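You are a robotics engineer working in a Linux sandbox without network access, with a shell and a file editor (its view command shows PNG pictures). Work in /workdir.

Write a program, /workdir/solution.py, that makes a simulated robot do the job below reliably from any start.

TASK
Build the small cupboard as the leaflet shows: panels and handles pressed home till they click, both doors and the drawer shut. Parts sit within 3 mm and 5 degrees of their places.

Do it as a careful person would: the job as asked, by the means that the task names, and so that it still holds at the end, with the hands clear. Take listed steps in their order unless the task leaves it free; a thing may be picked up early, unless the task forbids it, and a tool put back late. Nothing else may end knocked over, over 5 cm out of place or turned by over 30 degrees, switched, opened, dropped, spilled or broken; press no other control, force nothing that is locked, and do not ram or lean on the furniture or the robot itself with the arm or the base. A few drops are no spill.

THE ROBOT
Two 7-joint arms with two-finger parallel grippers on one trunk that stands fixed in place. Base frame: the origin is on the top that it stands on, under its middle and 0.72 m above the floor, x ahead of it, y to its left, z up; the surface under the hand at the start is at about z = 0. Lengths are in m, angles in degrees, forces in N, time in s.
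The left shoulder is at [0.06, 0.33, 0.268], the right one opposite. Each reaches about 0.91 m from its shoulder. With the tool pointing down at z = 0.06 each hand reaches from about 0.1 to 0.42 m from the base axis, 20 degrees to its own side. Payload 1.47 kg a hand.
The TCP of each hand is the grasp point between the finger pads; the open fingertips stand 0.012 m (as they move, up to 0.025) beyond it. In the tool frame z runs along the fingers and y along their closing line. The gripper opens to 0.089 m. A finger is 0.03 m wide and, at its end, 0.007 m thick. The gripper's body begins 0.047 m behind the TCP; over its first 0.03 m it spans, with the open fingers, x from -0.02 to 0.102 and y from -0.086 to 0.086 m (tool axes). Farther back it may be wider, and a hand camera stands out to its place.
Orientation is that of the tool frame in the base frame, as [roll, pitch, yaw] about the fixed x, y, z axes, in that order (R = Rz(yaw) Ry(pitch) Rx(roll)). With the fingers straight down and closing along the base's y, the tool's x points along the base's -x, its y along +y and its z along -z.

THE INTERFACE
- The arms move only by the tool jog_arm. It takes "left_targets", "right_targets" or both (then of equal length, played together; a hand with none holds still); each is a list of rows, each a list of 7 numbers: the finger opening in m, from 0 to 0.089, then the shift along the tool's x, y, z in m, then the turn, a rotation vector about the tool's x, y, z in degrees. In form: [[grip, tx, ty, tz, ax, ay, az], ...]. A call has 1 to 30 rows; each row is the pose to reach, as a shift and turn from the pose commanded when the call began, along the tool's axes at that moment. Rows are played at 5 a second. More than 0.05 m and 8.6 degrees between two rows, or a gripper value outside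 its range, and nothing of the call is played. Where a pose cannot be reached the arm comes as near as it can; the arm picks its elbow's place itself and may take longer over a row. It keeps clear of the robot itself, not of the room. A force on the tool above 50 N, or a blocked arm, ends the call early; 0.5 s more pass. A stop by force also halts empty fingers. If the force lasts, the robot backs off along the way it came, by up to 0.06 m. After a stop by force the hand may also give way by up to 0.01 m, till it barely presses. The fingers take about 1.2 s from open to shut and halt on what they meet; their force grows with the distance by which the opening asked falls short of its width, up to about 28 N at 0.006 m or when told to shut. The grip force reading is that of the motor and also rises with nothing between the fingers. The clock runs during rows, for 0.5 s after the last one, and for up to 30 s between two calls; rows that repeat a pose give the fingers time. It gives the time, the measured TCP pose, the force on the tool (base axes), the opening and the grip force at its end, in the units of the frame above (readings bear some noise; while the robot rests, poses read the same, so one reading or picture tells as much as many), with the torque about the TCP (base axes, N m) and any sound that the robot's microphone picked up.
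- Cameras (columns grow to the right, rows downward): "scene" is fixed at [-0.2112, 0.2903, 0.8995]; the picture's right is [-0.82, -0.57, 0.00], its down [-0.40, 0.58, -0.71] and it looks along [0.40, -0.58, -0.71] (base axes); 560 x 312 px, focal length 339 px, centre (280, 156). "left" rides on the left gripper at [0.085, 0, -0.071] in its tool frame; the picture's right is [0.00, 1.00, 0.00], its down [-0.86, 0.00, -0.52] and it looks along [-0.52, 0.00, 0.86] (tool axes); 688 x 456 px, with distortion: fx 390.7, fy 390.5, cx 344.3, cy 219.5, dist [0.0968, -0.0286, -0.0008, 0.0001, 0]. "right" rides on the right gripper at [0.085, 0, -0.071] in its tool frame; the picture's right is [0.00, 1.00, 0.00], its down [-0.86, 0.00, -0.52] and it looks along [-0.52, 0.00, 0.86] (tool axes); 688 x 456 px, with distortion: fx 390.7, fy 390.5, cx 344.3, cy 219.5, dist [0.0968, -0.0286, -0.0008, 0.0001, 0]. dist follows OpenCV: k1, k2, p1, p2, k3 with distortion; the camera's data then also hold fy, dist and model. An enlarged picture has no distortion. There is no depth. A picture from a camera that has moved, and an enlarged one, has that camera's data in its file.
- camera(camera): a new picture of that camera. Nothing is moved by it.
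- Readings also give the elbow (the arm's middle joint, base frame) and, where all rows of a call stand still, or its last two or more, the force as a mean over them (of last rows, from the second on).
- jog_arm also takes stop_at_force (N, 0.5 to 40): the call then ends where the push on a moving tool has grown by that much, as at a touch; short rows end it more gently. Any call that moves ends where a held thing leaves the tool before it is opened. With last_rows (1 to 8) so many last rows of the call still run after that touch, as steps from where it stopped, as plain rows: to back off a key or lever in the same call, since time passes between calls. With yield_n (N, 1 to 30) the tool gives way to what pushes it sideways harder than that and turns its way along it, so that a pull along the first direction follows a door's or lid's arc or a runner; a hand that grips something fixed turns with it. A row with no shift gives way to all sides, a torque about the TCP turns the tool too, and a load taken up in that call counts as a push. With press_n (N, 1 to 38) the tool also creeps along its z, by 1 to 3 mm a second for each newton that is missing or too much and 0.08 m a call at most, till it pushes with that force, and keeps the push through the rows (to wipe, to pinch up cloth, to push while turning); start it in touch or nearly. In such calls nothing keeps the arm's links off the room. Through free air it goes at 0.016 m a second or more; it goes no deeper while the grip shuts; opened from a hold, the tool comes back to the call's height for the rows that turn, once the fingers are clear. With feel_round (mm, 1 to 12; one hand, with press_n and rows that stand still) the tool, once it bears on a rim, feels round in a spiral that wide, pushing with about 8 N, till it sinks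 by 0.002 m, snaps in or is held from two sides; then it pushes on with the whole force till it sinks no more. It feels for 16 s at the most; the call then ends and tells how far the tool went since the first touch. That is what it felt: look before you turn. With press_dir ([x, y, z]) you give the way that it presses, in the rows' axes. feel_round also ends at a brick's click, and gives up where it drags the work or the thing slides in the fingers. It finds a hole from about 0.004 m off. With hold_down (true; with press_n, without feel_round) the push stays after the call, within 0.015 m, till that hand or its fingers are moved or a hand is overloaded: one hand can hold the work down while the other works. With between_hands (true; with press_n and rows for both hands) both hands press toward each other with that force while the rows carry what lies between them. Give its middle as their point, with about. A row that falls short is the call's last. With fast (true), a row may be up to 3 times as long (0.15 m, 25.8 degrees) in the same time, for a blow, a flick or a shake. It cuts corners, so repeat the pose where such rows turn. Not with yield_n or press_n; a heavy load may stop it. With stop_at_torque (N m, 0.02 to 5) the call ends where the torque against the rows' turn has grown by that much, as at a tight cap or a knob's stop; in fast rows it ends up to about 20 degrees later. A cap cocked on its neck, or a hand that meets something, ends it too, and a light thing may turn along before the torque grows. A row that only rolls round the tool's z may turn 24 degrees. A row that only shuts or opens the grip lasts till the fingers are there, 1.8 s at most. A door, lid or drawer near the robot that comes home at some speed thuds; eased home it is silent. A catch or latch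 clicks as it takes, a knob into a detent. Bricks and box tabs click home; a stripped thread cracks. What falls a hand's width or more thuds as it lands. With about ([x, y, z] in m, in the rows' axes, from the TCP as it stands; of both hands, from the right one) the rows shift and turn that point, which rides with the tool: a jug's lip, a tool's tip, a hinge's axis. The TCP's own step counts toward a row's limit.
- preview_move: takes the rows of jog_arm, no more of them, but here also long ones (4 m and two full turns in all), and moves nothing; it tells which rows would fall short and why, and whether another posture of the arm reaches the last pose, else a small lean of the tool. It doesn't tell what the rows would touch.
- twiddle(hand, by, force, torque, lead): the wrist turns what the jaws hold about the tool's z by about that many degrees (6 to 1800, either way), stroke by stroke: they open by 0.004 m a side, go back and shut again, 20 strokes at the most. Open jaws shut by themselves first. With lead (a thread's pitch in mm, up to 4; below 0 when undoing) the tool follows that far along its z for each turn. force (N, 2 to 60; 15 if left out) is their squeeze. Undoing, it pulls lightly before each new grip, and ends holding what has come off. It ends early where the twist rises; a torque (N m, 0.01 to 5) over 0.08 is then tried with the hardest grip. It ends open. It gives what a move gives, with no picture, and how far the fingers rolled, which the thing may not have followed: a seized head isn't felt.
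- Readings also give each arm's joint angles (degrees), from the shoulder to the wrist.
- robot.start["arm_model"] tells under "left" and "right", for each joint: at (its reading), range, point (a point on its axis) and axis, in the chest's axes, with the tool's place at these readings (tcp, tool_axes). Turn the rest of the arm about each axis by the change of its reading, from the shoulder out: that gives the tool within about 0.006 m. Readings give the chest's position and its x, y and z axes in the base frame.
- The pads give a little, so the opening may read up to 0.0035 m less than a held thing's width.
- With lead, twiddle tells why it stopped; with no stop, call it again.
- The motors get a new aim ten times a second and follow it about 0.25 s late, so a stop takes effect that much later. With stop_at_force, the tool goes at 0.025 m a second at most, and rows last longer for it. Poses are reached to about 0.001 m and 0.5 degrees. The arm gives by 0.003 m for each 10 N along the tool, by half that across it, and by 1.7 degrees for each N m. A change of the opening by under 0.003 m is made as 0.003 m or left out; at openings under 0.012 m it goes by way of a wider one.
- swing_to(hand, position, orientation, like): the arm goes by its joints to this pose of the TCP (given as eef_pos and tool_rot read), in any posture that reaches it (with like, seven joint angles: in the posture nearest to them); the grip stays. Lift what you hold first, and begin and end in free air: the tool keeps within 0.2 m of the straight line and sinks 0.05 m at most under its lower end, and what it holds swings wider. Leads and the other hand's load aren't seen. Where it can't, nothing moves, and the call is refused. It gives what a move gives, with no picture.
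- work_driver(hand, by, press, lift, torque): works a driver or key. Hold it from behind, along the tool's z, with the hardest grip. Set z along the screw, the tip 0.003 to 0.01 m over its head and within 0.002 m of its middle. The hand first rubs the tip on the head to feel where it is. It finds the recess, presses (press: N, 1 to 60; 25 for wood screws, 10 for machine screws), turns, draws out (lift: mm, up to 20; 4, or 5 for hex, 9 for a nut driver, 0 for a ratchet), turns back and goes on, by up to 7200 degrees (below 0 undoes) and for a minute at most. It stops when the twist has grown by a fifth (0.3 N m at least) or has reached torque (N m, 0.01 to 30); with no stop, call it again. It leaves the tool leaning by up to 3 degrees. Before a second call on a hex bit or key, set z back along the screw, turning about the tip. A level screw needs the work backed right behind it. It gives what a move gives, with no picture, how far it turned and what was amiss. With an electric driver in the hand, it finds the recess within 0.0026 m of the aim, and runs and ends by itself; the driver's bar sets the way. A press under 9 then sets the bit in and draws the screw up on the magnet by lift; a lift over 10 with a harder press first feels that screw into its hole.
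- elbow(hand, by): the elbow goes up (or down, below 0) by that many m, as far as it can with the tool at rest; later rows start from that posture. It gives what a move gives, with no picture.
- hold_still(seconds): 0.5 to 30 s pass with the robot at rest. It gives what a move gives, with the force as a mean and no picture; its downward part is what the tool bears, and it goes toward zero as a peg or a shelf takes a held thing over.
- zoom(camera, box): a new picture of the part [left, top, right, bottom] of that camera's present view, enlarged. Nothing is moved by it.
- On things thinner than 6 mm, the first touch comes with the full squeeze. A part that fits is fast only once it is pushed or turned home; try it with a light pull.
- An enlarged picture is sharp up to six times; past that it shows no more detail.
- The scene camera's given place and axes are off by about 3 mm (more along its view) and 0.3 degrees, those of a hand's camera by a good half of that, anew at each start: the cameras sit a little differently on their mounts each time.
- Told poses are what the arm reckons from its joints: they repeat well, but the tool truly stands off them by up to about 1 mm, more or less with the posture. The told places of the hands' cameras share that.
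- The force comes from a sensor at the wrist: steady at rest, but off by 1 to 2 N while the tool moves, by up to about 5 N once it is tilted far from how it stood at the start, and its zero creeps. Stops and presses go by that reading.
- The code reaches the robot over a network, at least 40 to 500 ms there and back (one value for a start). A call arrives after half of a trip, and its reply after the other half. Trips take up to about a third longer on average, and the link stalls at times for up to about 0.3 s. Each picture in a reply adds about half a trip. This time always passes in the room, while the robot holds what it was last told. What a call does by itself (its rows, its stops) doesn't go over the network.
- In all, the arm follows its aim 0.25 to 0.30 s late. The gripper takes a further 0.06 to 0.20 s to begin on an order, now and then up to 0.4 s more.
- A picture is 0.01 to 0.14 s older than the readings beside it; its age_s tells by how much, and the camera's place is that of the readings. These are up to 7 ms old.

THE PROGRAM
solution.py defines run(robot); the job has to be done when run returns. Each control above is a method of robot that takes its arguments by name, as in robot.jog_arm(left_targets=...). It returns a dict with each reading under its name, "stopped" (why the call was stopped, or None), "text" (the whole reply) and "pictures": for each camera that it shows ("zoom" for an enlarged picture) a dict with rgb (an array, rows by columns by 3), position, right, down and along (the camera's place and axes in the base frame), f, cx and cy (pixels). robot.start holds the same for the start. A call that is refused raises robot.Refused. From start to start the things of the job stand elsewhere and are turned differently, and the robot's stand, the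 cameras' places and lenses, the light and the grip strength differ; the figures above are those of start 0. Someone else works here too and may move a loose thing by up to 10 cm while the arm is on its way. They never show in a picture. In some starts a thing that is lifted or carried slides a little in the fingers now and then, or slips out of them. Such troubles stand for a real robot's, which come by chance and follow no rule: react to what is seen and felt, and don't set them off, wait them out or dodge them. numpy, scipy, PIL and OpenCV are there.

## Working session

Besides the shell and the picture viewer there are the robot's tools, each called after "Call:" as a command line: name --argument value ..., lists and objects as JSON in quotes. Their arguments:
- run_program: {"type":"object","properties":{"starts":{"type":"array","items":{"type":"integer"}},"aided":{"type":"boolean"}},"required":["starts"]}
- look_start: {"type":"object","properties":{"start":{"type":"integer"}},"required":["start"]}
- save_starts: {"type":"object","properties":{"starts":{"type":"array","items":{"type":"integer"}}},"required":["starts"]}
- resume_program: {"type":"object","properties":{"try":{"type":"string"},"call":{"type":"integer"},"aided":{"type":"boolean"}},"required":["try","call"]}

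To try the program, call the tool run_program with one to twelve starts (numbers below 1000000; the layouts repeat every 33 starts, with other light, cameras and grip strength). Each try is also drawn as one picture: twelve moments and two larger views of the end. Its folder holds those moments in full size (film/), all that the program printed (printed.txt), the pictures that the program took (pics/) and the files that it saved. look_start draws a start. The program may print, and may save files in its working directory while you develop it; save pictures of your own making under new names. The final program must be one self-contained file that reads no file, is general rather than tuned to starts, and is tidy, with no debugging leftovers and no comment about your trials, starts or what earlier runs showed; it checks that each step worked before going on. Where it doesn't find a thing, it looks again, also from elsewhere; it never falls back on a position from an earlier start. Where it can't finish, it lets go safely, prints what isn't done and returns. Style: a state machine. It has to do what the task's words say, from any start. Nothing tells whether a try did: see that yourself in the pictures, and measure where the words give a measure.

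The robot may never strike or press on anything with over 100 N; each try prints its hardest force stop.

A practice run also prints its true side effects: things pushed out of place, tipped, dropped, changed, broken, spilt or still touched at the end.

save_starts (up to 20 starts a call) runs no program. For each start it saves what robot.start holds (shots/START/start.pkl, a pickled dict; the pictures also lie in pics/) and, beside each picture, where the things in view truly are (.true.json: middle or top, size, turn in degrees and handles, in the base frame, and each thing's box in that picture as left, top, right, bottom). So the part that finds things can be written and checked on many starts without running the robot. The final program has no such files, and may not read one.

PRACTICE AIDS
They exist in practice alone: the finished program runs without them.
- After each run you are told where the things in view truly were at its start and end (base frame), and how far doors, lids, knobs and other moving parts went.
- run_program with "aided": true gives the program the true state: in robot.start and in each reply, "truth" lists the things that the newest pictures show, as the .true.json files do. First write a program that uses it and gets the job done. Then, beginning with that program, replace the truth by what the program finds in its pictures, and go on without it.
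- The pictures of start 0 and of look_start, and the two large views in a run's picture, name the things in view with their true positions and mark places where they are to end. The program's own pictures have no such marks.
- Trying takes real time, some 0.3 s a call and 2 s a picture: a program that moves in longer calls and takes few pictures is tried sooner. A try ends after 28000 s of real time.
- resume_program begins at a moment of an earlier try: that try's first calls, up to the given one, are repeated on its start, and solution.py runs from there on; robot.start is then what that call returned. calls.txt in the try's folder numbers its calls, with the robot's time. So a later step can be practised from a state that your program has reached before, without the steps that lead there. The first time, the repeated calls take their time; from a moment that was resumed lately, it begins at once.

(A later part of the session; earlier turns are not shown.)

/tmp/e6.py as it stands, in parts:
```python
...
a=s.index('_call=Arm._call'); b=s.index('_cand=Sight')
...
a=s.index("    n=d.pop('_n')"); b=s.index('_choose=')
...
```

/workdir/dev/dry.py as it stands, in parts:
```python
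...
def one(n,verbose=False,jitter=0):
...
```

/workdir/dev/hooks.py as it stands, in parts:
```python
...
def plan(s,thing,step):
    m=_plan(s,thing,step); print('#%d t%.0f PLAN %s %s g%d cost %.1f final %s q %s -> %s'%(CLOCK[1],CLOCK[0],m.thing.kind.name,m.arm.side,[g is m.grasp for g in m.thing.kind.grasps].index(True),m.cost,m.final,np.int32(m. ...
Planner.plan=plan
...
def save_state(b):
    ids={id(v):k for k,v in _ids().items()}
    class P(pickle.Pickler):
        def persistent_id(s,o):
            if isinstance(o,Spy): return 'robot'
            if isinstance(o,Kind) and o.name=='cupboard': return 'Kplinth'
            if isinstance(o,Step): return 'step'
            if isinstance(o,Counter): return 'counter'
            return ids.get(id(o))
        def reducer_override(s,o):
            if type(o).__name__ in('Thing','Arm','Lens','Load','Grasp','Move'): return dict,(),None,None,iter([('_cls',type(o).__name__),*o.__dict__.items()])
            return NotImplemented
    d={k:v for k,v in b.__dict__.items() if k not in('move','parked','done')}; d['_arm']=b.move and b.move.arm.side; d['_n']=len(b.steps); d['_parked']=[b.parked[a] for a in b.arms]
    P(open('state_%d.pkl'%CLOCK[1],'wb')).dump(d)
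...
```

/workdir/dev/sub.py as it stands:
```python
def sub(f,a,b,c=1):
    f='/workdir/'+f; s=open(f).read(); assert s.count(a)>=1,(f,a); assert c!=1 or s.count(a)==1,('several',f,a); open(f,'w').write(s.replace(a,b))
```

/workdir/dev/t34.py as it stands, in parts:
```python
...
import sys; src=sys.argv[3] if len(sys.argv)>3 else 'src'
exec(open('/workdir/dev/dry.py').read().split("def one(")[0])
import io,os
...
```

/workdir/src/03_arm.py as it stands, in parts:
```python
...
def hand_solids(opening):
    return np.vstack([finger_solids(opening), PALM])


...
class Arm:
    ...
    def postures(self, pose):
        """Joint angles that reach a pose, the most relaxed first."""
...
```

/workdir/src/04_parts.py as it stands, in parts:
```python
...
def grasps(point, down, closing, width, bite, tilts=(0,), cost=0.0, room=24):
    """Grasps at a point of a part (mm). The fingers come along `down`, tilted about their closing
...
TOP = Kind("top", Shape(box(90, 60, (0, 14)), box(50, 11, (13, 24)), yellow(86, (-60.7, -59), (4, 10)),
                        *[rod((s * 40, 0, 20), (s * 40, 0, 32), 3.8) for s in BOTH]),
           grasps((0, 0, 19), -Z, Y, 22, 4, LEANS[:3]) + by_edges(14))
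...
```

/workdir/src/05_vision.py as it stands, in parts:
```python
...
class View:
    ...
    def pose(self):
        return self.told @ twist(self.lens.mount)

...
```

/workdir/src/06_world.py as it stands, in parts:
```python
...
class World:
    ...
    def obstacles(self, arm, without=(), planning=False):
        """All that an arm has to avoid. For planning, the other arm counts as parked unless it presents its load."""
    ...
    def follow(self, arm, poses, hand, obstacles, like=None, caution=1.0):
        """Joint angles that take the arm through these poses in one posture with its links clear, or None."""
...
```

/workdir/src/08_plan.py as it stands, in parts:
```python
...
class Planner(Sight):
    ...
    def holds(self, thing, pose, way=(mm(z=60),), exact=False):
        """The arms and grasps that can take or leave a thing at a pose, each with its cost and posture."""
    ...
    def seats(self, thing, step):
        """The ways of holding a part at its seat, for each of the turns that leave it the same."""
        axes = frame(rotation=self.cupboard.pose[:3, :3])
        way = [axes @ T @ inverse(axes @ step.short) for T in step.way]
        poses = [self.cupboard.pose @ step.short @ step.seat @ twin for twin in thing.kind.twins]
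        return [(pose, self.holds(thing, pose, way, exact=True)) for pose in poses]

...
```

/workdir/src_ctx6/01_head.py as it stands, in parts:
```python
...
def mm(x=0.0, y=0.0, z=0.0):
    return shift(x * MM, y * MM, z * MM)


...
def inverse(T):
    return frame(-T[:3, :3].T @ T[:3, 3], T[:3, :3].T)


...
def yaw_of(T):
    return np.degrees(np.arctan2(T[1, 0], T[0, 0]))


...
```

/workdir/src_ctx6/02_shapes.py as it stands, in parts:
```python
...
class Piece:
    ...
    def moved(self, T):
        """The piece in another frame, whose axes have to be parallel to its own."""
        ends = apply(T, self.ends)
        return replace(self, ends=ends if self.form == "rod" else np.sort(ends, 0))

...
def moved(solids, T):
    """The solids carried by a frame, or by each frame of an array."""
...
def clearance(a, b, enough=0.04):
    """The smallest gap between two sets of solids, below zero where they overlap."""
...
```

```bash
cd /workdir && cat src/05_vision.py; cat dev/dry.py; cat dev/drops.py; cat dev/mk.sh dev/dryall.sh
```

```text
# ---------------------------------------------------------------- pictures and edge fitting

CONTRASTS = np.array([[0.1, 0.1, 0.1], [-0.5, 0.5, 0], [0, -0.5, 0.5]]).T


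class View:
    """An enlarged picture with its camera. `blind` marks where the robot itself is in the way."""

    def __init__(self, picture, lens, fingers, others):
        self.rgb = np.asarray(picture["rgb"])
        self.told = frame(picture["position"], np.array([picture[k] for k in ("right", "down", "along")]).T)
        self.focal = picture["f"]
        self.centre = np.array([picture["cx"], picture["cy"]]) - 0.5
        self.size = np.array(self.rgb.shape[1::-1])
        self.lens = lens
        if lens.balance is None:
            black = self.rgb[self.cover(fingers[:4], -1.5 * MM)]
            black = black[black.sum(1) <= np.median(black.sum(1))].mean(0) + 1
            lens.balance = black.mean() / black
        self.image = cv2.GaussianBlur(np.float32(self.rgb * lens.balance), (0, 0), 0.8)
        plain = cv2.medianBlur(np.uint8(np.hypot(*tints(self.image)) < 0.09), 5)
        plain = cv2.dilate(plain, np.ones((9, 9))) > 0
        self.blind = (self.cover(fingers, 2 * MM) & plain) | self.cover(others, 10 * MM)

    @property
    def pose(self):
        return self.told @ twist(self.lens.mount)

    def project(self, points, pose=None):
        local = apply(inverse(self.pose if pose is None else pose), points)
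        return self.centre + self.focal * local[..., :2] / np.maximum(local[..., 2:], 1e-3)

    def on_plane(self, pixels, height):
        """Where the rays through these pixels meet a level plane."""
        pose = self.pose
        rays = np.insert((np.asarray(pixels, float) - self.centre) / self.focal, 2, 1, axis=-1) @ pose[:3, :3].T
        return pose[:3, 3] + rays * (height - pose[2, 3]) / np.minimum(rays[..., 2:], -1e-3)

    def shows(self, points, margin=4):
        """Which points lie within the picture and clear of the robot."""
        pixels = self.project(points)
        inside = np.all((pixels >= margin) & (pixels <= self.size - 1 - margin), axis=-1)
        x, y = np.moveaxis(np.clip(pixels, 0, self.size - 1).astype(int), -1, 0)
        return inside & ~self.blind[y, x]

    def sample(self, image, pixels):
        x, y = np.moveaxis(np.asarray(pixels, np.float32), -1, 0)
        return cv2.remap(image, x, y, cv2.INTER_LINEAR, borderMode=cv2.BORDER_REPLICATE)

    def cover(self, solids, grow=0.0):
        """The pixels that these solids cover."""
        mask = np.zeros(self.rgb.shape[:2], np.uint8)
        pose, signs = self.pose, corners_of(np.array([[-1] * 3, [1] * 3]))
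        for solid in solids:
            corners = solid[:3] + signs * (solid[12:15] + solid[15] + grow) @ solid[3:12].reshape(3, 3)
            if np.all((corners - pose[:3, 3]) @ pose[:3, 2] > 5 * MM):
                cv2.fillConvexPoly(mask, cv2.convexHull(np.int32(self.project(corners, pose))), 1)
        return mask > 0

    def grain(self, point):
        """The size of a pixel at the distance of a point."""
        return np.linalg.norm(point - self.told[:3, 3]) / self.focal


def tints(image):
    """How much greener than red, and how much bluer than green, the pixels are."""
    r, g, b = np.moveaxis(image, -1, 0)
    return (g - r) / (g + r + 8), (b - g) / (b + g + 8)


def likeness(colour, image):
    """From -1 for pixels that are clearly not of a colour to 1 for those that clearly are."""
    green, blue = tints(image)
    if colour == "yellow":
        margin = np.minimum(np.minimum(1.6 * green - blue - 0.09, -0.19 - blue), 0.01 - green)
    elif colour == "pink":
        margin = np.minimum(-0.08 - green, blue)
    elif colour == "grey":
        margin = 0.07 - np.hypot(1.5 * green + 0.02, blue + 0.02)
    elif colour == "paper":
        return -likeness("wood", image)
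    elif colour == "wood":
        margin = np.minimum(np.minimum(-0.015 - green, -0.06 - blue), blue + 0.28)
    else:
        margin = green - 0.025
    return np.clip(margin / 0.025, -1, 1)


def hidden(points, eye, solids, shrink=0.7 * MM, colours=None):
    """Which points lie in or behind these solids, or behind those of their own colour."""
    axes, half = solids[:, 3:12].reshape(-1, 3, 3), solids[:, 12:15] + 0.7 * solids[:, 15:16] - shrink
    start = np.tensordot(points, axes, (1, 2)) - np.einsum("sij,sj->si", axes, solids[:, :3])
    way = np.tensordot(eye - points, axes, (1, 2)) + 1e-12
    middle, span = -start / way, np.abs(half / way)
    near, far = (middle - span).max(2), (middle + span).min(2)
    alike = True if colours is None else colours[:, None] == np.take(COLOURS, solids[:, 16].astype(int))
    return np.any((near < far) & (far > 0) & (near < 1) & alike, axis=1)


def outline(shape, pose, eye, others):
    """The edge points that show from `eye`: their indices, places and outward directions."""
    local_eye = apply(inverse(pose), eye)
    sight = unit(local_eye - shape.point)
    outward = unit(np.cross(shape.tangent, sight))
    facing_a, facing_b = np.sum(shape.face_a * sight, 1), np.sum(shape.face_b * sight, 1)
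    is_box = shape.form == "box"
    outward[is_box & (np.sum(outward * (shape.face_a + shape.face_b), 1) < 0)] *= -1
    shows = np.where(is_box, facing_a * facing_b < 0, (shape.form == "rod") | (facing_a > 0.2))
    k = np.flatnonzero(shows & (np.abs(np.sum(shape.tangent * sight, 1)) < 0.97))
    place = shape.point + outward * shape.radius[:, None]
    beside = place + outward * 1.2 * MM
    inner = hidden((beside + sight)[k], (beside - sight)[k], shape.solids, 0, shape.colour[k])
    k = k[(shape.form[k] == "hole") | ~inner]
    k = k[~hidden(place[k], local_eye, shape.solids) & ~hidden(apply(pose, beside[k]), eye, others)]
    return k, place[k], outward[k]


def find_edges(view, shape, pose, reach, others):
    """Searches across the expected outline, `reach` to either side, for the true one.

    Gives the outline's points, the pixels found for them, the outline's normals in the picture
    (scaled to metres) and the number of points that were looked for.
    """
    eye = view.pose[:3, 3]
    index, place, outward = outline(shape, pose, eye, others)
    world = apply(pose, place)
    keep = view.shows(world)
    index, place, outward, world = index[keep], place[keep], outward[keep], world[keep]
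    if len(index) < 3:
        return place[:0], np.zeros((0, 2)), np.zeros((0, 2)), 0
    pixels = view.project(world)
    along = unit(view.project(apply(pose, place + shape.tangent[index] * 0.1 * MM)) - pixels)
    across = view.project(apply(pose, place + outward * 0.1 * MM)) - pixels
    across = unit(across - along * np.sum(across * along, 1, keepdims=True))
    scale = ((world - eye) @ view.pose[:3, 2]) / view.focal
    half = int(np.ceil(reach / np.median(scale))) + 5
    steps = np.arange(-half, half + 1.0)
    line = pixels[:, None] + across[:, None] * steps[:, None]
    profile = np.mean([view.sample(view.image, line + along[:, None] * t) for t in (-3, -1.5, 0, 1.5, 3)], 0)
    light = uniform_filter1d(profile.mean(2), 9, 1)[:, 1:-1] + 8
    change = np.linalg.norm((profile[:, 2:] - profile[:, :-2]) @ CONTRASTS, axis=2)
    ours = np.zeros(profile.shape[:2], bool)
    for colour in set(shape.colour[index]):
        ours |= (shape.colour[index] == colour)[:, None] & (likeness(colour, profile) > -1)
    ours = np.roll(ours, 3, 1)[:, 1:-1]
    score = change / light * np.where(ours, 1, 0.15) * np.exp(-0.5 * (steps[1:-1] * scale[:, None] / reach) ** 2)
    score[:, 1:-1] *= (change[:, 1:-1] >= change[:, 2:]) & (change[:, 1:-1] >= change[:, :-2])
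    best = 3 + np.argmax(score[:, 3:-3], 1)
    rows = np.arange(len(best))
    before, peak, after = (change[rows, best + k] for k in (-1, 0, 1))
    offset = steps[best + 1] + 0.5 * (before - after) / np.minimum(before - 2 * peak + after, -1e-6)
    good = score[rows, best] > 0.02
    found = pixels + across * offset[:, None]
    return place[good], found[good], (across * scale[:, None])[good], len(index)


ON_TABLE = (1, 1, 0, 0, 0, 1)
FREE = (1, 1, 1, 1, 1, 1)
FINE = (4, 2, 1, 0.6)
WIDER = (12, 7, *FINE)
GOOD = 0.88
STRIDE = np.repeat([20 * MM, np.radians(10)], 3)


def fit(shape, pose, views, others, freedom=ON_TABLE, axes=None, reaches=FINE, start=None, calibrate=False):
    """Moves a shape until its outline lies on the edges in the pictures.

    `freedom` tells how far it may plausibly shift from the pose along and turn about `axes` (level ones
    through its middle, if none are given), 1 standing for 20 mm or 10 degrees. With `calibrate` the
    camera's mount is fitted as well. Gives the pose and the share of the outline that was found.
    """
    axes = frame(apply(pose, shape.middle)) if axes is None else axes
    spread = STRIDE * freedom
    loose = np.flatnonzero(spread)
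    mount = views[0].lens.mount
    mount_spread = np.repeat([1.5 * MM, np.radians(0.2)], 3)
    away = inverse(axes) @ (pose if start is None else start) @ inverse(pose) @ axes
    x = np.r_[np.r_[away[:3, 3], rotation_vector(away)][loose] / spread[loose], mount / mount_spread if calibrate else []]

    def placed(x):
        v = np.zeros(6)
        v[loose] = x[:len(loose)] * spread[loose]
        return axes @ twist(v) @ inverse(axes) @ pose

    def misses(x):
        T = placed(x)
        cameras = [v.told @ twist(x[-6:] * mount_spread) if calibrate else v.pose for v in views]
        return np.concatenate([np.sum((v.project(apply(T, place), camera) - found) * normal, 1)
                               for v, camera, (place, found, normal, _) in zip(views, cameras, edges)])

    def costs(x):
        m = misses(x) / tolerance
        return np.r_[np.sign(m) * np.sqrt(np.log1p(m * m)), 3 * x * min(1, 0.3 * MM / tolerance)]

    for reach in reaches:
        edges = [find_edges(v, shape, placed(x), reach * MM, others) for v in views]
        if sum(len(e[0]) for e in edges) < 8:
            return pose, 0.0
        tolerance = max(0.4 * reach, 0.25) * MM
        x = x + least_squares(lambda change: costs(x + change), 0 * x, method="lm", max_nfev=25 * len(x),
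                              xtol=1e-4, ftol=1e-5).x
        if calibrate:
            mount[:] = x[-6:] * mount_spread
    distance = np.linalg.norm(axes[:3, 3] - views[0].told[:3, 3])
    return placed(x), np.sum(np.abs(misses(x)) < max(reaches[-1] * MM, distance / 350)) / sum(e[3] for e in edges)


def agreement(shape, pose, views, others, plain=1.0):
    """How well the pictures show the shape's colours and dark holes where they should be, from -1 to 1.
    It is scaled by `plain` where only one of several colours would show."""
    seen = {}
    world, solids = apply(pose, shape.skin), np.vstack([moved(shape.solids, pose), others])
    for view in views:
        sight = unit(view.pose[:3, 3] - world)
        k = np.flatnonzero(view.shows(world) & (np.sum(sight @ pose[:3, :3] * shape.normal, 1) > 0.25))
        k = k[~hidden((world + sight * 0.5 * MM)[k], view.pose[:3, 3], solids, 0)]
        for colour in set(shape.skin_colour[k]):
            pixels = view.project(world[k[shape.skin_colour[k] == colour]])[None]
            if colour == "dark":
                around = cv2.medianBlur(view.rgb[..., 1], 2 * int(9 * MM / view.grain(world[0])) + 3)
                ratio = view.sample(view.rgb[..., 1], pixels) / (view.sample(around, pixels) + 1.0)
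                values = np.clip(8 * (0.75 - ratio), -1, 1)
            else:
                values = likeness(colour, view.sample(view.image, pixels))
            seen.setdefault(colour, []).extend(values[0])
    shares = [(np.mean(values), min(len(values), 12)) for values in seen.values()]
    scale = plain if len(seen) == 1 < len(set(shape.skin_colour)) else 1.0
    return scale * np.average([s for s, _ in shares], weights=[n for _, n in shares]) if seen else 0.0


class Overlap:
    """Tells for many poses at once how much of its colours a shape covers in the pictures. Other colours
    count against it, and what the known solids account for counts little."""

    def __init__(self, shape, views, known):
        area = np.cumsum(shape.area * (shape.skin_colour != "dark"))
        k = np.searchsorted(area, np.arange(400) * 0.618034 % 1 * area[-1], "right")
        self.points, self.normals = np.float32(shape.skin[k].T), np.float32(shape.normal[k].T)
        colours, self.layer = np.unique(shape.skin_colour[k], return_inverse=True)
        self.views, self.maps = views, []
        for view in views:
            alike = np.array([likeness(colour, view.image) for colour in colours])
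            for layer, colour in zip(alike, colours):
                theirs = known[np.isin(known[:, 16], [COLOURS.index(colour), COLOURS.index("paper")])]
                layer[view.cover(theirs, 1.5 * MM) & (layer > 0)] *= 0.2
            alike = np.where(alike > 0, alike, np.minimum(alike.max(0), 0)) * ~view.blind
            self.maps.append(np.array([np.pad(cv2.blur(layer, (5, 5)), 1) for layer in alike]))

    @staticmethod
    def pixels(view, x, y, depth):
        return tuple(np.clip(view.centre[k] + 1.5 + view.focal * p / depth, 0, view.size[k] + 1).astype(int)
                     for k, p in ((1, y), (0, x)))

    def at(self, points):
        """How much the pictures speak for any of the colours at these points."""
        local = [apply(inverse(view.pose), points).T for view in self.views]
        return sum(maps.max(0)[self.pixels(view, x, y, np.maximum(z, 0.01))]
                   for view, maps, (x, y, z) in zip(self.views, self.maps, local))

    def __call__(self, poses):
        total = 0
        for view, maps in zip(self.views, self.maps):
            local = np.float32(inverse(view.pose) @ poses)[:, :3]
            points = local[..., :3] @ self.points + local[..., 3:]
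            depth = np.maximum(points[:, 2], 0.01)
            facing = np.maximum(-np.sum(local[..., :3] @ self.normals * points, 1), 0) / depth
            total += np.mean(facing * maps[(self.layer, *self.pixels(view, points[:, 0], points[:, 1], depth))], 1)
        return total


def posed(shape, middles, rotations):
    """The poses that put a shape's middle at these points, turned in these ways."""
    poses = np.tile(np.eye(4), (len(rotations), 1, 1))
    poses[:, :3, :3], poses[:, :3, 3] = rotations, middles - rotations @ shape.middle
    return poses


def hunt(shape, poses, overlap, freedom, axes=None, keep=3):
    """Shakes poses about, ever more gently, and gives the few that end up with the best overlap."""
    random, R = np.random.default_rng(0), np.eye(3) if axes is None else axes[:3, :3]
    poses = np.array(poses)
    scores = overlap(poses)
    for scale in np.geomspace(1, 0.05, 14):
        best = np.argsort(-scores)[:max(keep, min(int(0.7 * len(poses)), 200))]
        poses = poses[best]
        tries = np.repeat(poses, max(6, 120 // len(poses)), 0)
        steps = scale * STRIDE * freedom * random.normal(size=(len(tries), 6)) * (random.random((len(tries), 6)) < 0.6)
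        spins = Rotation.from_rotvec(steps[:, 3:] @ R.T)
< truncated lines 289-347 >
...ws, others), []
    freedom = np.array(ON_TABLE) * [0.5, 0.5, 0, 0, 0, 1.5]
    for rest, sector in product(kind.rests(0.03), range(0, 360, 60)):
        starts += hunt(kind.shape, [kind.laid(rest, near, sector + yaw) for yaw in (0, 20, 40)], overlap, freedom, keep=1)
    likeliest = np.argsort(-overlap(np.array(starts)))[:20]
    return max((judged(kind.shape, starts[k], views, others) for k in likeliest), key=by_merit)


def ground(low, high, cell):
    """A grid of points on the table."""
    x, y = np.meshgrid(*[np.arange(a, b + cell / 2, cell) for a, b in zip(low, high)])
    return np.dstack([x, y, 0 * x])


def evidence(views, colour, points, known=()):
    """How far the pictures speak for a colour at a grid of points, leaving out what the known solids cover."""
    total = weight = np.zeros(points.shape[:2], np.float32)
    for view in views:
        usable = np.pad(~(view.blind | view.cover(known, 2 * MM))[1:-1, 1:-1], 1).astype(np.float32)
        pixels = view.project(points)
        counts = view.sample(usable, pixels)
        total, weight = total + counts * view.sample(likeness(colour, view.image), pixels), weight + counts
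    return total / np.maximum(weight, 1)


def search(shape, rest, views, region, known=(), count=3):
    """The places within a convex region of the table where the colours in the pictures best match the
    shape as seen from above, each with its score."""
    solids = moved(shape.solids, rest)
    extent = apply(rest, shape.extent)
    middle, height = (extent.min(0) + extent.max(0)) / 2 * [1, 1, 0], extent[:, 2].max()
    radius = np.linalg.norm((extent - middle)[:, :2], axis=1).max()
    cell = np.clip(radius / 20, 2.5 * MM, 8 * MM)
    half = np.ones(2) * (int(radius / cell) + 5) * cell
    patch, table = ground(-half, half, cell), ground(region.min(0) - radius, region.max(0) + radius, cell)
    top, colours = np.zeros(patch.shape[:2]), np.full(patch.shape[:2], "", object)
    names = np.array([p.colour for p in shape.pieces if p.form != "hole"], object)
    for z in np.linspace(0, height, 25)[1:] - 0.5 * MM:
        apart = distances((patch + middle + z * UP).reshape(-1, 3), solids).reshape(*top.shape, -1)
        inside = apart.min(2) < max(0.5 * MM, height / 100)
        top[inside], colours[inside] = np.ceil(z / height * 6) * height / 6, names[apart.argmin(2)][inside]
    seen = cache(lambda colour, z: evidence(views, colour, table + z * UP, known))
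    layers, main = [], names[0]
    for colour in set(colours[top > 0]):
        share = (colours == colour) / (np.sum(colours == colour) + 30)
        layers += [(seen(colour, z), share * (top == z)) for z in set(top[colours == colour])]
    away = cv2.distanceTransform(np.uint8(top == 0), cv2.DIST_L2, 3)
    ring = (away > 1) & (away < 4)
    layers.append((-np.minimum(seen(main, 0.0), seen(main, np.median(top[top > 0]))), ring / ring.sum()))
    weight = sum(kernel.sum() for _, kernel in layers)
    yaws = np.arange(0, 360, 10 if radius < 0.06 else 5)
    scores = np.zeros((len(yaws), *table.shape[:2]), np.float32)
    for (k, yaw), (image, kernel) in product(enumerate(yaws), layers):
        spin = cv2.getRotationMatrix2D((len(patch) // 2,) * 2, -float(yaw), 1)
        scores[k] += cv2.filter2D(image, -1, cv2.warpAffine(np.float32(kernel / weight), spin, kernel.shape),
                                  borderType=cv2.BORDER_CONSTANT)
    scores[:, np.max(np.insert(table[..., :2], 2, 1, axis=2) @ ConvexHull(region).equations.T, 2) > 0] = -1
    result = []
    for _ in range(count):
        k, i, j = np.unravel_index(np.argmax(scores), scores.shape)
        result.append((scores[k, i, j], flat(*table[i, j, :2], yaws[k]) @ frame(-middle) @ rest))
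        near = np.linalg.norm(table - table[i, j], axis=2) < 0.6 * radius
        scores[np.abs(wrap(yaws - yaws[k]))[:, None, None] * near < 45 * near] = -1
    return result


# kinematic dry run of the whole Builder; perception stubbed by truth
exec(open('/workdir/dev/t13.py').read().split("if __name__")[0])
import traceback
DROP=os.environ.get('DROP')
class Sim(FakeRobot):
    def __init__(s,start):
        super().__init__(start); s.t=0; s.n=0; s.notes=[]; s.grasps={}; s.vias=0
    def bind(s,b): s.b=b; s.q={a.side:a.joints.copy() for a in b.arms}; s.cmd={a.side:a.pose.copy() for a in b.arms}; s.w={a.side:a.width for a in b.arms}; s.arm={a.side:a for a in b.arms}
    def reply(s,side,pose):
        s.n+=1
        return {f'{side}_eef_pos':pose[:3,3],f'{side}_tool_rot':Rotation.from_matrix(pose[:3,:3]).as_euler('xyz',degrees=True),f'{side}_joint angles':s.q[side],f'{side}_width':s.w[side],f'{side}_ft_force':np.zeros(3),f'{side}_torque':np.zeros(3)}
    def ik(s,a,q,T):
        for _ in range(25):
            F=a.frames(q); e=np.r_[(T-F[7])[:3,3],.3*rotation_vector(T@inverse(F[7]))]
            if np.abs(e).max()<2e-4: break
            ax=np.array([f[:3,2-k%2] for k,f in enumerate(F[:7])])*a.signs[:,None]
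            J=np.c_[np.cross(ax,F[7][:3,3]-np.array([f[:3,3] for f in F[:7]])),.3*ax].T
            d=J.T@np.linalg.solve(J@J.T+1e-4*np.eye(6),e)
            J=J*~(((q<=a.limits[0]-5)&(d<0))|((q>=a.limits[1]+5)&(d>0))); d=J.T@np.linalg.solve(J@J.T+1e-4*np.eye(6),e)
            q=np.clip(q+np.clip(np.degrees(d),-10,10),a.limits[0]-5,a.limits[1]+5)
        return q,np.abs(e).max()
    def note(s,x):
        x+=' in '+'>'.join(f.name for f in traceback.extract_stack() if f.filename=='<string>' and f.name not in('note','_call','jog','jog_arm','run','<module>','one'))+' '+s.b.step.kind.name if s.b.steps else ''
        if x not in s.notes: s.notes.append(x)
    def jog_arm(s,left_targets=None,right_targets=None,**k):
        side='left' if left_targets else 'right'; rows=left_targets or right_targets; a=s.arm[side]; base=s.cmd[side]; prev=base; Q=[]
        for r in rows:
            T=base@twist(np.r_[r[1:4],np.radians(r[4:7])]); d,an=gap(prev,T); assert d<=.05 and an<=8.6,(d,an); prev=T
            s.q[side],e=s.ik(a,s.q[side],T); Q.append(s.q[side]); s.t+=max(.2,d/.025 if 'stop_at_force' in k else 0)
            if e>.002: s.note('SHORT')
        if not a.fits(np.array(Q),a.hand(),s.b.obstacles(a,[s.b.move.thing] if s.b.move else []),0): s.note('LINKS')
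        s.cmd[side]=T; s.t+=.9; s.w[side]=max(rows[-1][0],s.grasps[side].width if s.grasps.get(side) else 0)
        return s.reply(side,T)
    def swing_to(s,hand,position,orientation,like):
        if s.arm[hand].load: s.high=max(getattr(s,'high',0),position[2]); s.tilt=max(getattr(s,'tilt',0),180-tilt_of(s.arm[hand].frames(np.array(like))[7]))
        s.t+=1.2+np.abs(s.q[hand]-like).max()/70; s.q[hand]=np.array(like); s.cmd[hand]=frame(position,Rotation.from_euler('xyz',orientation,degrees=True).as_matrix()); return s.reply(hand,s.cmd[hand])
locate=lambda shape,guess,*a:(1,guess)
class Dry(Builder):
    def view(s,*a,**k): s.robot.t+=1; s.views+=1
    def observe(s,thing,arm,*a): s.view(); s.note(thing,thing.pose,arm); return True
    def calibrate(s,arm):
        v,t=max([(s.vantages(t,[arm]),t) for t in s.standing() if t is s.cupboard or t.kind in BOARDS],key=lambda o:(min(len(o[0]),3),o[1] is s.cupboard))
        if len(v)<3: s.robot.note('CAL%d'%len(v))
        s.circle(v,None,4); arm.lens.calibrated=True
    def check(s):
        if s.done[-1].kind in(*DOORS,CLIP,DRAWER) and not s.vantages(s.cupboard,sides=FRONT): s.robot.note('NOFRONT')
        if s.done[-1].kind in(RIGHT_DOOR,DRAWER):
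            for st in s.done[3:5]:
                g=[st]+[o for o in s.done if o.kind is CLIP and gap(o.seat,st.seat)[0]<.09]
                t=Thing(Kind('d',joined([(m.kind,inverse(st.seat)@m.seat) for m in g])),s.cupboard.pose@st.seat); s.spread=lambda *a,**k:1/0; full=s.cupboard.kind; s.cupboard.kind=assembly([o for o in s.done if o not in g])
                try:
                    for sp in st.spots[:len(g)]: s.point_at(t,apply(t.pose,np.array(sp)*MM),t.pose[:3,1],0,(0,12,25,45,65))
                    s.robot.note('NODOORPOKE')
                except ZeroDivisionError: pass
                del s.spread; s.cupboard.kind=full
        if s.done[-1].kind is DRAWER:
            v=s.vantages(s.cupboard,[s.move.arm],sides=FRONT) or s.vantages(s.cupboard,sides=FRONT)
            if v: c=inverse(s.cupboard.pose)@v[0][1]@CAMERA; s.out+='F%d(%.0f,%.0f)'%(len(v),180-tilt_of(c),np.degrees(np.arctan2(c[0,3],-c[1,3])))
        return super().check()
    def point_at(s,*a):
        r=super().point_at(*a)
        if r is None and a[0].kind is DRAWER: s.robot.note('NOPOKE')
        return r
    def recover(s): s.robot.notes.append('  at '+' > '.join(f.name for f in traceback.extract_tb(s.tb))); return super().recover()
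    def look_around(s):
        s.overview(); W=s.W; s.things,s.insert,s.cupboard,s.fixed,s.floor,s.bare=W.things,W.insert,W.cupboard,W.fixed,W.floor,W.bare
        for t in s.things:
            if t.kind in BOARDS: s.look(*s.vantages(t)[0])
        s.surveyed=True; return s.choose
    def choose(s):
        while s.surveyed and s.steps and not s.count(s.step.kind): s.done.append(s.steps.pop(0)); s.cupboard.kind=assembly(s.done); s.out+='? '
        if s.surveyed and s.steps and DROP and len(s.done) not in s.dropped and not s.placed and s.checked and not s.cramped():
            s.dropped.add(len(s.done)); th=next(t for t in s.things if t.kind is s.step.kind); rng=s.random; a,b=th.middle,s.cupboard.middle; R=th.kind.rests(); old=th.pose,th.pocket; th.pocket=None
            for _ in range(50):
                p=a+rng.uniform()*(b-a)+rng.normal(size=3)*.05; th.pose=th.kind.laid(R[rng.integers(len(R))] if th.kind not in(SHELF,TOP,DRAWER) else np.eye(4),p,rng.uniform(0,360))
                if p[0]>.1 and clearance(th.solids,np.vstack([s.blockers(th),*[x.links(s.parked[x])[:1] for x in s.arms]]))>.003:
                    try: s.plan(th,s.step)
                    except Trouble: s.out+='X'; continue
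                    break
            else: th.pose,th.pocket=old
        return super().choose()
    def take(s,m):
        s.robot.grasps[m.arm.side]=m.grasp; super().take(m); s.out+=m.arm.side[0].upper()+('%.0f'%(m.grasp.cost*10) if m.grasp.cost else '')+('cup(%.0f,%.0f)'%(gap(m.goal,m.thing.pose)[0]*1000,gap(m.goal,m.thing.pose)[1]) if m.thing is s.cupboard else '')+(' ' if m.final else '=' if m.then else '>')
    def let_go(s,arm): s.robot.grasps[arm.side]=None; super().let_go(arm)
    def lower(s,arm,goal,shifts=None): arm.settle(arm.holding(mm(z=14)@goal)); arm.feel(arm.holding(goal)); return np.zeros(3)
    def press(s,arm,*a): s.robot.t+=5; arm.heard='snap'; return True
    def route(s,*a):
        t=time.time(); r=super().route(*a); s.robot.vias+=len(r)-2; s.slow=max(s.slow,time.time()-t); return r
def one(n,verbose=False,jitter=0):
    global print
    W=world_of(n%33)
    if W is None: print(n,'incomplete'); return
    if n>=33:
        rng=np.random.default_rng(n)
        for t in W.things:
            if t.pocket is None and t.kind not in(INSERT,LEAFLET):
                for k in range(20):
                    old=t.pose; c=frame(t.middle*[1,1,0]); t.pose=shift(*rng.uniform(-.05,.05,2))@c@turn('z',rng.uniform(-30,30))@inverse(c)@old
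                    if clearance(t.solids,np.vstack([o.solids for o in W.things if o is not t]))>.015 and min(np.linalg.norm((t.middle-a.shoulder)[:2]) for a in W.arms)>(.19 if t.kind in BOARDS else .115) and t.middle[0]>.1: break
                    t.pose=old
    r=Sim(n%33); b=Dry(r); b.W=W; b.robot=r; r.bind(b); b.out=''; b.dropped=set(); b.views=0; b.slow=0; t0=time.time()
    import builtins; msgs=[]; print=lambda *a,**k:(msgs.append(' '.join(map(str,a))),setattr(b,'tb',sys.exc_info()[2]))
    try: b.run()
    except Exception: msgs.append('Trouble '+traceback.format_exc()[-600:])
    print=builtins.print
    b.out+=' z%.2f t%.0f'%(r.high,r.tilt); print('%2d %s| left %d calls %d t%.0f views %d vias %d slow %.1f cpu %.0f'%(n,b.out,len(b.steps),r.n,r.t,b.views,r.vias,b.slow,time.time()-t0),*['\n      '+m for m in dict.fromkeys(r.notes+[m for m in msgs if 'Trouble' in m])],flush=True)
    return b
if __name__=='__main__':
    for n in map(int,sys.argv[1:]): one(n)
# drops.py seed n step.. : can the planner recover a part dropped on the table?
exec(open('/workdir/dev/t13.py').read().split("if __name__")[0])
def scene(s,k):
    W=world_of(s); steps=steps_of_leaflet()
    for st in steps[:k]:
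        th=next((t for t in W.things if t.kind is st.kind),None)
        if th: W.things.remove(th)
    if k: W.cupboard.kind=assembly(steps[:k])
    W.cupboard.seen_by=W.left
    return W,steps[k],next((t for t in W.things if t.kind is steps[k].kind),None)
def dropped(seed,k,r=None):
    rng=np.random.default_rng([seed,k])
    while True:
        s=int(rng.integers(33)); W,st,th=scene(s,k)
        if th is None or W.cramped()>0 or least(W.seats(th,st))==np.inf: continue
        a,b=th.middle,W.cupboard.middle; th.pocket=None; R=th.kind.rests(.05); j=rng.integers(len(R)) if r is None else r%len(R)
        for _ in range(20):
            p=a+rng.uniform()*(b-a)+rng.normal(size=3)*.05; th.pose=th.kind.laid(R[j],p,rng.uniform(0,360))
            if p[0]>.02 and clearance(th.solids,np.vstack([W.blockers(th),*[x.links(W.parked[x])[:1] for x in W.arms]]))>.003: return s,W,st,th,j
def updesc(T):
    u=T[2,:3]; i=np.argmax(np.abs(u)); return '+-'[int(u[i]<0)]+'xyz'[i]
if __name__=='__main__':
  seed,n=int(sys.argv[1]),int(sys.argv[2])
  for k in map(int,sys.argv[3:]):
    for i in range(n):
        s,W,st,th,j=dropped(seed+i,k,i); t0=time.time(); out='%d/%d L%d %s up%s at %.2f,%.2f gap%.0f: '%(k,seed+i,s,th.kind.name,updesc(th.pose),*th.middle[:2],1000*clearance(th.solids,W.blockers(th))); W.make_way=lambda *a:None
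        try:
            for hop in range(5):
                m=W.plan(th,st); out+='%s%d(%.1f)'%(m.arm.side[0].upper(),th.kind.grasps.index(m.grasp),m.grasp.cost)
                if m.then: m=m.then; out+='=%s%d'%(m.arm.side[0].upper(),th.kind.grasps.index(m.grasp))
                if m.final: break
                th.pose,th.pocket=m.goal,W.pocket_at(th.kind,m.goal); out+='>%s>'%('pocket' if th.pocket is not None else updesc(th.pose))
        except Trouble as e: out+='FAIL here=%d'%len(W.holds(th,th.pose))
        print(out,'%.0fs'%(time.time()-t0),flush=True)
#!/bin/bash
# mk.sh : dev build ; mk.sh final : clean build ; mk.sh RUNPREFIX CALL : dev build that resumes from runs/RUN*/state_CALL.pkl
cd /workdir
if [ "$1" = final ]; then cat src/0*.py > solution.py; else cat src/0*.py dev/hooks.py > solution.py
if [ -n "$2" ]; then echo "RESUME='$(ls /workdir/runs/$1*/state_$2.pkl)'" >> solution.py; tail -1 solution.py; fi; fi
python -m py_compile solution.py && rm -rf __pycache__ && wc -l solution.py
#!/bin/bash
export OMP_NUM_THREADS=1 OPENBLAS_NUM_THREADS=1; cd /workdir
(python -W ignore dev/dry.py $(seq $1 2 $2) > /tmp/a.txt & python -W ignore dev/dry.py $(seq $(($1+1)) 2 $2) > /tmp/b.txt; wait); cat /tmp/a.txt /tmp/b.txt | sed 's/calls.*slow [0-9.]*//' | cut -c1-150 > /tmp/c.txt
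```

```bash
cd /workdir && cat > /tmp/e.py <<'E'
import sys; sys.path.insert(0,'dev')
from sub import sub
sub('dev/hooks.py',"if k not in('move','parked','done')}","if k not in('move','parked','done','meeting','failures')}")
sub('dev/hooks.py',"print('#%d t%.0f PLAN %s %s g%d cost %.1f final %s q %s -> %s'%(CLOCK[1],CLOCK[0],m.thing.kind.name,m.arm.side,[g is m.grasp for g in m.thing.kind.grasps].index(True),m.cost,m.final,np.int32(m.taking),np.int32(m.putting))); return m",
 "print('#%d t%.0f PLAN %s %s g%d cost %.1f final %s q %s -> %s'%(CLOCK[1],CLOCK[0],m.thing.kind.name,m.arm.side,[g is m.grasp for g in m.thing.kind.grasps].index(True),m.cost,m.final,np.int32(m.taking),np.int32(m.putting)),*(['THEN g%d'%[g is m.then.grasp for g in m.thing.kind.grasps].index(True)] if m.then else [])); return m")
E
python /tmp/e.py; cat dev/sub.py; (time dev/dryall.sh 0 32) 2>&1 | tail -3; cat /tmp/c.txt
```

```text
def sub(f,a,b,c=1):
    f='/workdir/'+f; s=open(f).read(); assert s.count(a)>=1,(f,a); assert c!=1 or s.count(a)==1,('several',f,a); open(f,'w').write(s.replace(a,b))
real	8m36.991s
user	16m15.566s
sys	0m3.184s
 0 R R L R R R R R R R R R R>R R F4(55,19) z0.40 t97| left 0  cpu 30
 2 L L L L L L10 R10 L L R R10 R L>R R40=L10 F4(55,-19) z0.65 t97| left 0  cpu 29
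 4 L L L L L L10 R R L R10 L10 L L>L R F2(45,19) z0.41 t97| left 0  cpu 29
 6 R R R R R R R R10 R R R R R>R R F4(55,19) z0.47 t97| left 0  cpu 24
 8 L L L L L L R R R R R8 R R>R R F4(55,-19) z0.47 t97| left 0  cpu 27 
      LINKS in fetch>take>settle>slide>trace door handle 
      LINKS in fetch>take>feel door handle 
      LINKS in fetch>take>grip door handle 
      LINKS in fetch>take>slide>trace door handle
10 L Lcup(56,0)>R R R R R R R10 R R R R R>R R F4(55,19) z0.39 t97| left 0  cpu 34
12 L L L L L R18 ? ? R R R R R>R R F4(55,-19) z0.47 t97| left 0  cpu 28
14 L L L L L L10 R L R R R10 R R10>R R F3(55,-19) z0.49 t97| left 0  cpu 30
16 Lcup(51,0)>L L10 R R R R R R R R R  z0.33 t25| left 3  cpu 18 
        at run > choose > choose > plan 
      Trouble: no hand can bring the top to its seat.
18 L L Lcup(26,0)>R R R R R10 R10 R R R R R>R Rcup(26,20)>R F4(55,-19) z0.51 t97| left 0  cpu 30
20 L L R R R R10 R R R R R R R>R R F4(55,19) z0.43 t97| left 0  cpu 28
22 L L L L L R ? R L R R10 R L>R Rcup(51,0)>R F2(45,-19) z0.56 t97| left 0  cpu 28 
      NODOORPOKE
24 L L L L L L10>L R L L L R8 R R>R R F4(55,19) z0.60 t97| left 0  cpu 49
26 L L L L L L R L R R R18 R R10>R R F1(55,-49) z0.54 t97| left 0  cpu 33
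28 R R R R R R R10 L R R R10 R R>R R F4(55,19) z0.34 t97| left 0  cpu 28
30 L L L L R ? ? R R10 L18 L10 L L>L Lcup(8,20)>R10 F1(55,19) z0.44 t97| left 0  cpu 30
32 L L L L L L R L L R8 L L L>L R F4(55,-19) z0.40 t97| left 0  cpu 30
 1 R L L R R R R R10 R R R R R>R R F4(55,19) z0.33 t97| left 0  cpu 33
 3 Lcup(51,90)>R R R R R10 R R10 R R L R R R>R Rcup(26,20)>R F4(55,-19) z0.39 t97| left 0  cpu 33
 5 L L L L L L20>L10 L L R R R8 R R>R R F4(45,-19) z0.42 t97| left 0  cpu 44
 7 L L L L L R R L L R L L R>L R F4(55,19) z0.88 t135| left 0  cpu 32
 9 L Lcup(51,0)>L R R R R R R10 R R R R R>R R F4(55,19) z0.34 t97| left 0  cpu 32
11 R R R R R R10 R10 R R R R R R>R R F4(55,-19) z0.44 t97| left 0  cpu 27
13 L L L L L L10 L20>L L L R L L R10>L R10 F4(55,-19) z0.62 t97| left 0  cpu 55
15 R R R R R R10 R R R R R R R>R R F4(55,19) z0.44 t97| left 0  cpu 25
17 L L R R R R R10 L L L R R R>R R F4(55,-19) z0.42 t97| left 0  cpu 30
19 L L Lcup(26,0)>L L R10 R R10 R10 R R R R R>R Rcup(36,20)>R F4(55,-19) z0.65 t97| left 0  cpu 32 
      NODOORPOKE in  door handle
21 R R L L L R ? R R R R10 R L10>R R F4(55,19) z0.68 t97| left 0  cpu 34
23 L R R R R R R R R R R R R>R Rcup(26,0)>R F4(55,19) z0.42 t97| left 0  cpu 27
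25 L L L L L R R R L L10 L L L>L R F2(45,19) z0.46 t97| left 0  cpu 28
27 L R R R R R R R R R R R R>R R F4(55,19) z0.37 t97| left 0  cpu 27
29 L Lcup(51,0)>R R R R R R R R R R8 R R>R R F4(55,-19) z0.39 t97| left 0  cpu 29 
      CAL2 in measure tall back
31 L L L L L L ? L L R10 L L L>L L F4(55,19) z0.37 t97| left 0  cpu 27
```

```bash
cd /workdir && cat dev/t13.py | head -50; cat > /tmp/t.py <<'E'
exec(open('/workdir/dev/dry.py').read().split("if __name__")[0])
b=one(16)
th=next(t for t in b.things if t.kind is TOP)
print(th.pose[:3,3],yaw_of(th.pose),b.cupboard.pose[:3,3],yaw_of(b.cupboard.pose),[a.shoulder for a in b.arms])
print('here',[(a.side,th.kind.grasps.index(g),round(c,2)) for (a,g),(c,q) in b.holds(th,th.pose).items()])
for p,h in b.seats(th,b.step): print('seat',[(a.side,th.kind.grasps.index(g),round(c,2)) for (a,g),(c,q) in h.items()])
for g in th.kind.grasps[:6]:
  for arm in b.arms:
    tool=th.pose@g.tool; ob=b.obstacles(arm,[th],planning=True); hand=hand_solids(g.opening); poses=[tool, tool @ mm(z=-25), tool @ mm(z=-50), mm(z=60)@tool]
    print(arm.side,clearance(moved(hand,poses),ob),[len(arm.postures(p)) for p in poses],[ (c,bool(b.follow(arm,[tool,*poses[2:]],np.vstack([hand, moved(th.kind.shape.solids, inverse(g.tool))]),ob,None,c))) for c in (1,.5,0)])
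E
python -W ignore /tmp/t.py
```

```text
# offline feasibility of all steps on all layouts
exec(open('/workdir/dev/dv.py').read())
from layouts import truth
import os
def alltruth(s):
    T={}
    for t in truth(s): T[(t['name'],tuple(t['centre']))]=t
    for d in glob.glob('/workdir/runs/01[45]_*'):
        if int(d.split('start')[1])%33==s:
            for x in pickle.load(open(d+'/survey.pkl','rb')):
                for t in x[3] or []: T.setdefault((t['name'],tuple(t['centre'])),t)
    return list(T.values())
def world_of(s):
    W=Planner(FakeRobot(s)); W.floor=.15; TT=alltruth(s); names={'small cupboard plinth':PLINTH,'small cupboard shelf':SHELF,'small cupboard top':TOP,'small drawer':DRAWER,'door handle':CLIP,'carrying handle':HANDLE,'packing insert':INSERT,'small cupboard leaflet':LEAFLET}
    for t in TT:
        k=names.get(t['name'])
        if k is None: continue
        T=tpose(t)
        if k is DRAWER: T=T@mm(0,-42.4)
        if k is CLIP: T=T@mm(0,7.5)
        if k is HANDLE: T=T@mm(0,20,10.25)@turn('x',97.2)
        if k is LEAFLET: T=T@mm(0,-96)@LEAFLET_REST
        if any(o.kind is k and gap(o.pose,T)[0]<.01 for o in W.things) or sum(o.kind is k for o in W.things)>(k is CLIP): continue
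        W.things.append(Thing(k,T))
    g=lambda k:next((t for t in W.things if t.kind is k),None)
    if g(INSERT) is None:
        a,b=[np.array(next(t for t in TT if t['name']==n)['centre']) for n in('tall back panel','low back panel')]; u=unit((a-b)[:2])
        W.things.append(Thing(INSERT,flat(*(a[:2]-.11*u),np.degrees(np.arctan2(u[1],u[0]))-90)))
    W.insert,W.cupboard=g(INSERT),g(PLINTH)
    if W.insert is None or W.cupboard is None: return None
    if g(LEAFLET) is None:
        xs=max(t.corners[:,0].max() for t in W.things if abs(t.middle[1]-W.cupboard.middle[1])<.3)
        W.things.append(Thing(LEAFLET,flat(min(.57,max(.51,xs+.02)),W.cupboard.middle[1],-90)@LEAFLET_REST))
    W.things+=[Thing(k,W.insert.pose@p,p) for k,p in POCKETS]
    W.fixed=np.vstack([TABLE,solids_of(box((810,1300),2000,(0,2000)))])
    grid=ground((-0.3,-1.1),(1.1,0.9),CELL); ymin=min(t.corners[:,1].min() for t in W.things)-.03
    W.bare=grid,np.uint8((grid[...,0]>.1)&(grid[...,0]<.55)&(grid[...,1]>ymin)&(grid[...,1]<W.insert.middle[1]+.25))
    return W
if __name__=='__main__':
  for s in map(int,sys.argv[1:]) if sys.argv[1:] else range(33):
    W=world_of(s)
    if W is None: print(s,'incomplete'); continue
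    out=f'{s:2d} P {W.cupboard.pose[0,3]:.2f},{W.cupboard.pose[1,3]:.2f},{yaw_of(W.cupboard.pose):.0f}: '; members=[(PLINTH,np.eye(4))]; t0=time.time()
    for st in steps_of_leaflet():
        th=next((t for t in W.things if t.kind is st.kind),None)
        if th is None: out+='? '
        else:
            try:
                for k in range(4):
                    m=W.plan(th,st); out+=m.arm.side[0].upper()+('%.0f'%(m.grasp.cost*10) if m.grasp.cost else '')+(' ' if m.final else '>'); W.cupboard.seen_by=m.armTraceback (most recent call last):
  File "/tmp/t.py", line 1, in <module>
    exec(open('/workdir/dev/dry.py').read().split("if __name__")[0])
    ~~~~^^^^^^^^^^^^^^^^^^^^^^^^^^^^^^^^^^^^^^^^^^^^^^^^^^^^^^^^^^^^
  File "<string>", line 2
    exec(open('/workdir/dev/t13.py').read().split("
                                                  ^
SyntaxError: unterminated string literal (detected at line 2)
```

```bash
cd /workdir && sed -i "1s/.*/exec(open('\/workdir\/dev\/dry.py').read().rsplit('if __name__',1)[0])/" /tmp/t.py && python -W ignore /tmp/t.py
```

```text
16 Lcup(51,0)>L L10 R R R R R R R R R  z0.33 t25| left 3 calls 300 t687 views 43 vias 3 slow 0.1 cpu 17 
        at run > choose > choose > plan 
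      Trouble: no hand can bring the top to its seat.
[ 0.47 -0.35  0.  ] 80.0 [ 0.3  -0.29  0.  ] 3.0000000000000004 [array([0.06, 0.33, 0.27]), array([ 0.06, -0.33,  0.27])]
here []
seat [('right', 0, np.float64(0.37)), ('right', 1, np.float64(1.31)), ('right', 2, np.float64(1.5)), ('right', 3, np.float64(0.01)), ('right', 4, np.float64(1.02)), ('right', 5, np.float64(1.15))]
left -0.0037923750187142113 [0, 0, 0, 0] [(1, False), (0.5, False), (0, False)]
right -0.0037923750187142113 [23, 23, 23, 23] [(1, True), (0.5, True), (0, True)]
left -0.000929607188877711 [0, 0, 0, 0] [(1, False), (0.5, False), (0, False)]
right -0.000929607188877711 [22, 22, 22, 24] [(1, True), (0.5, True), (0, True)]
left -0.0007248123281671376 [4, 13, 13, 3] [(1, True), (0.5, True), (0, True)]
right -0.0007248123281671376 [22, 22, 22, 22] [(1, True), (0.5, True), (0, True)]
left -0.0037923750187141975 [0, 0, 0, 0] [(1, False), (0.5, False), (0, False)]
right -0.0037923750187141975 [23, 23, 23, 23] [(1, True), (0.5, True), (0, True)]
left -0.0007248123281671376 [4, 13, 13, 3] [(1, True), (0.5, True), (0, True)]
right -0.0007248123281671376 [22, 22, 22, 22] [(1, True), (0.5, True), (0, True)]
left -0.0009296071888776486 [0, 0, 0, 0] [(1, False), (0.5, False), (0, False)]
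right -0.0009296071888776486 [22, 22, 22, 24] [(1, True), (0.5, True), (0, True)]
```

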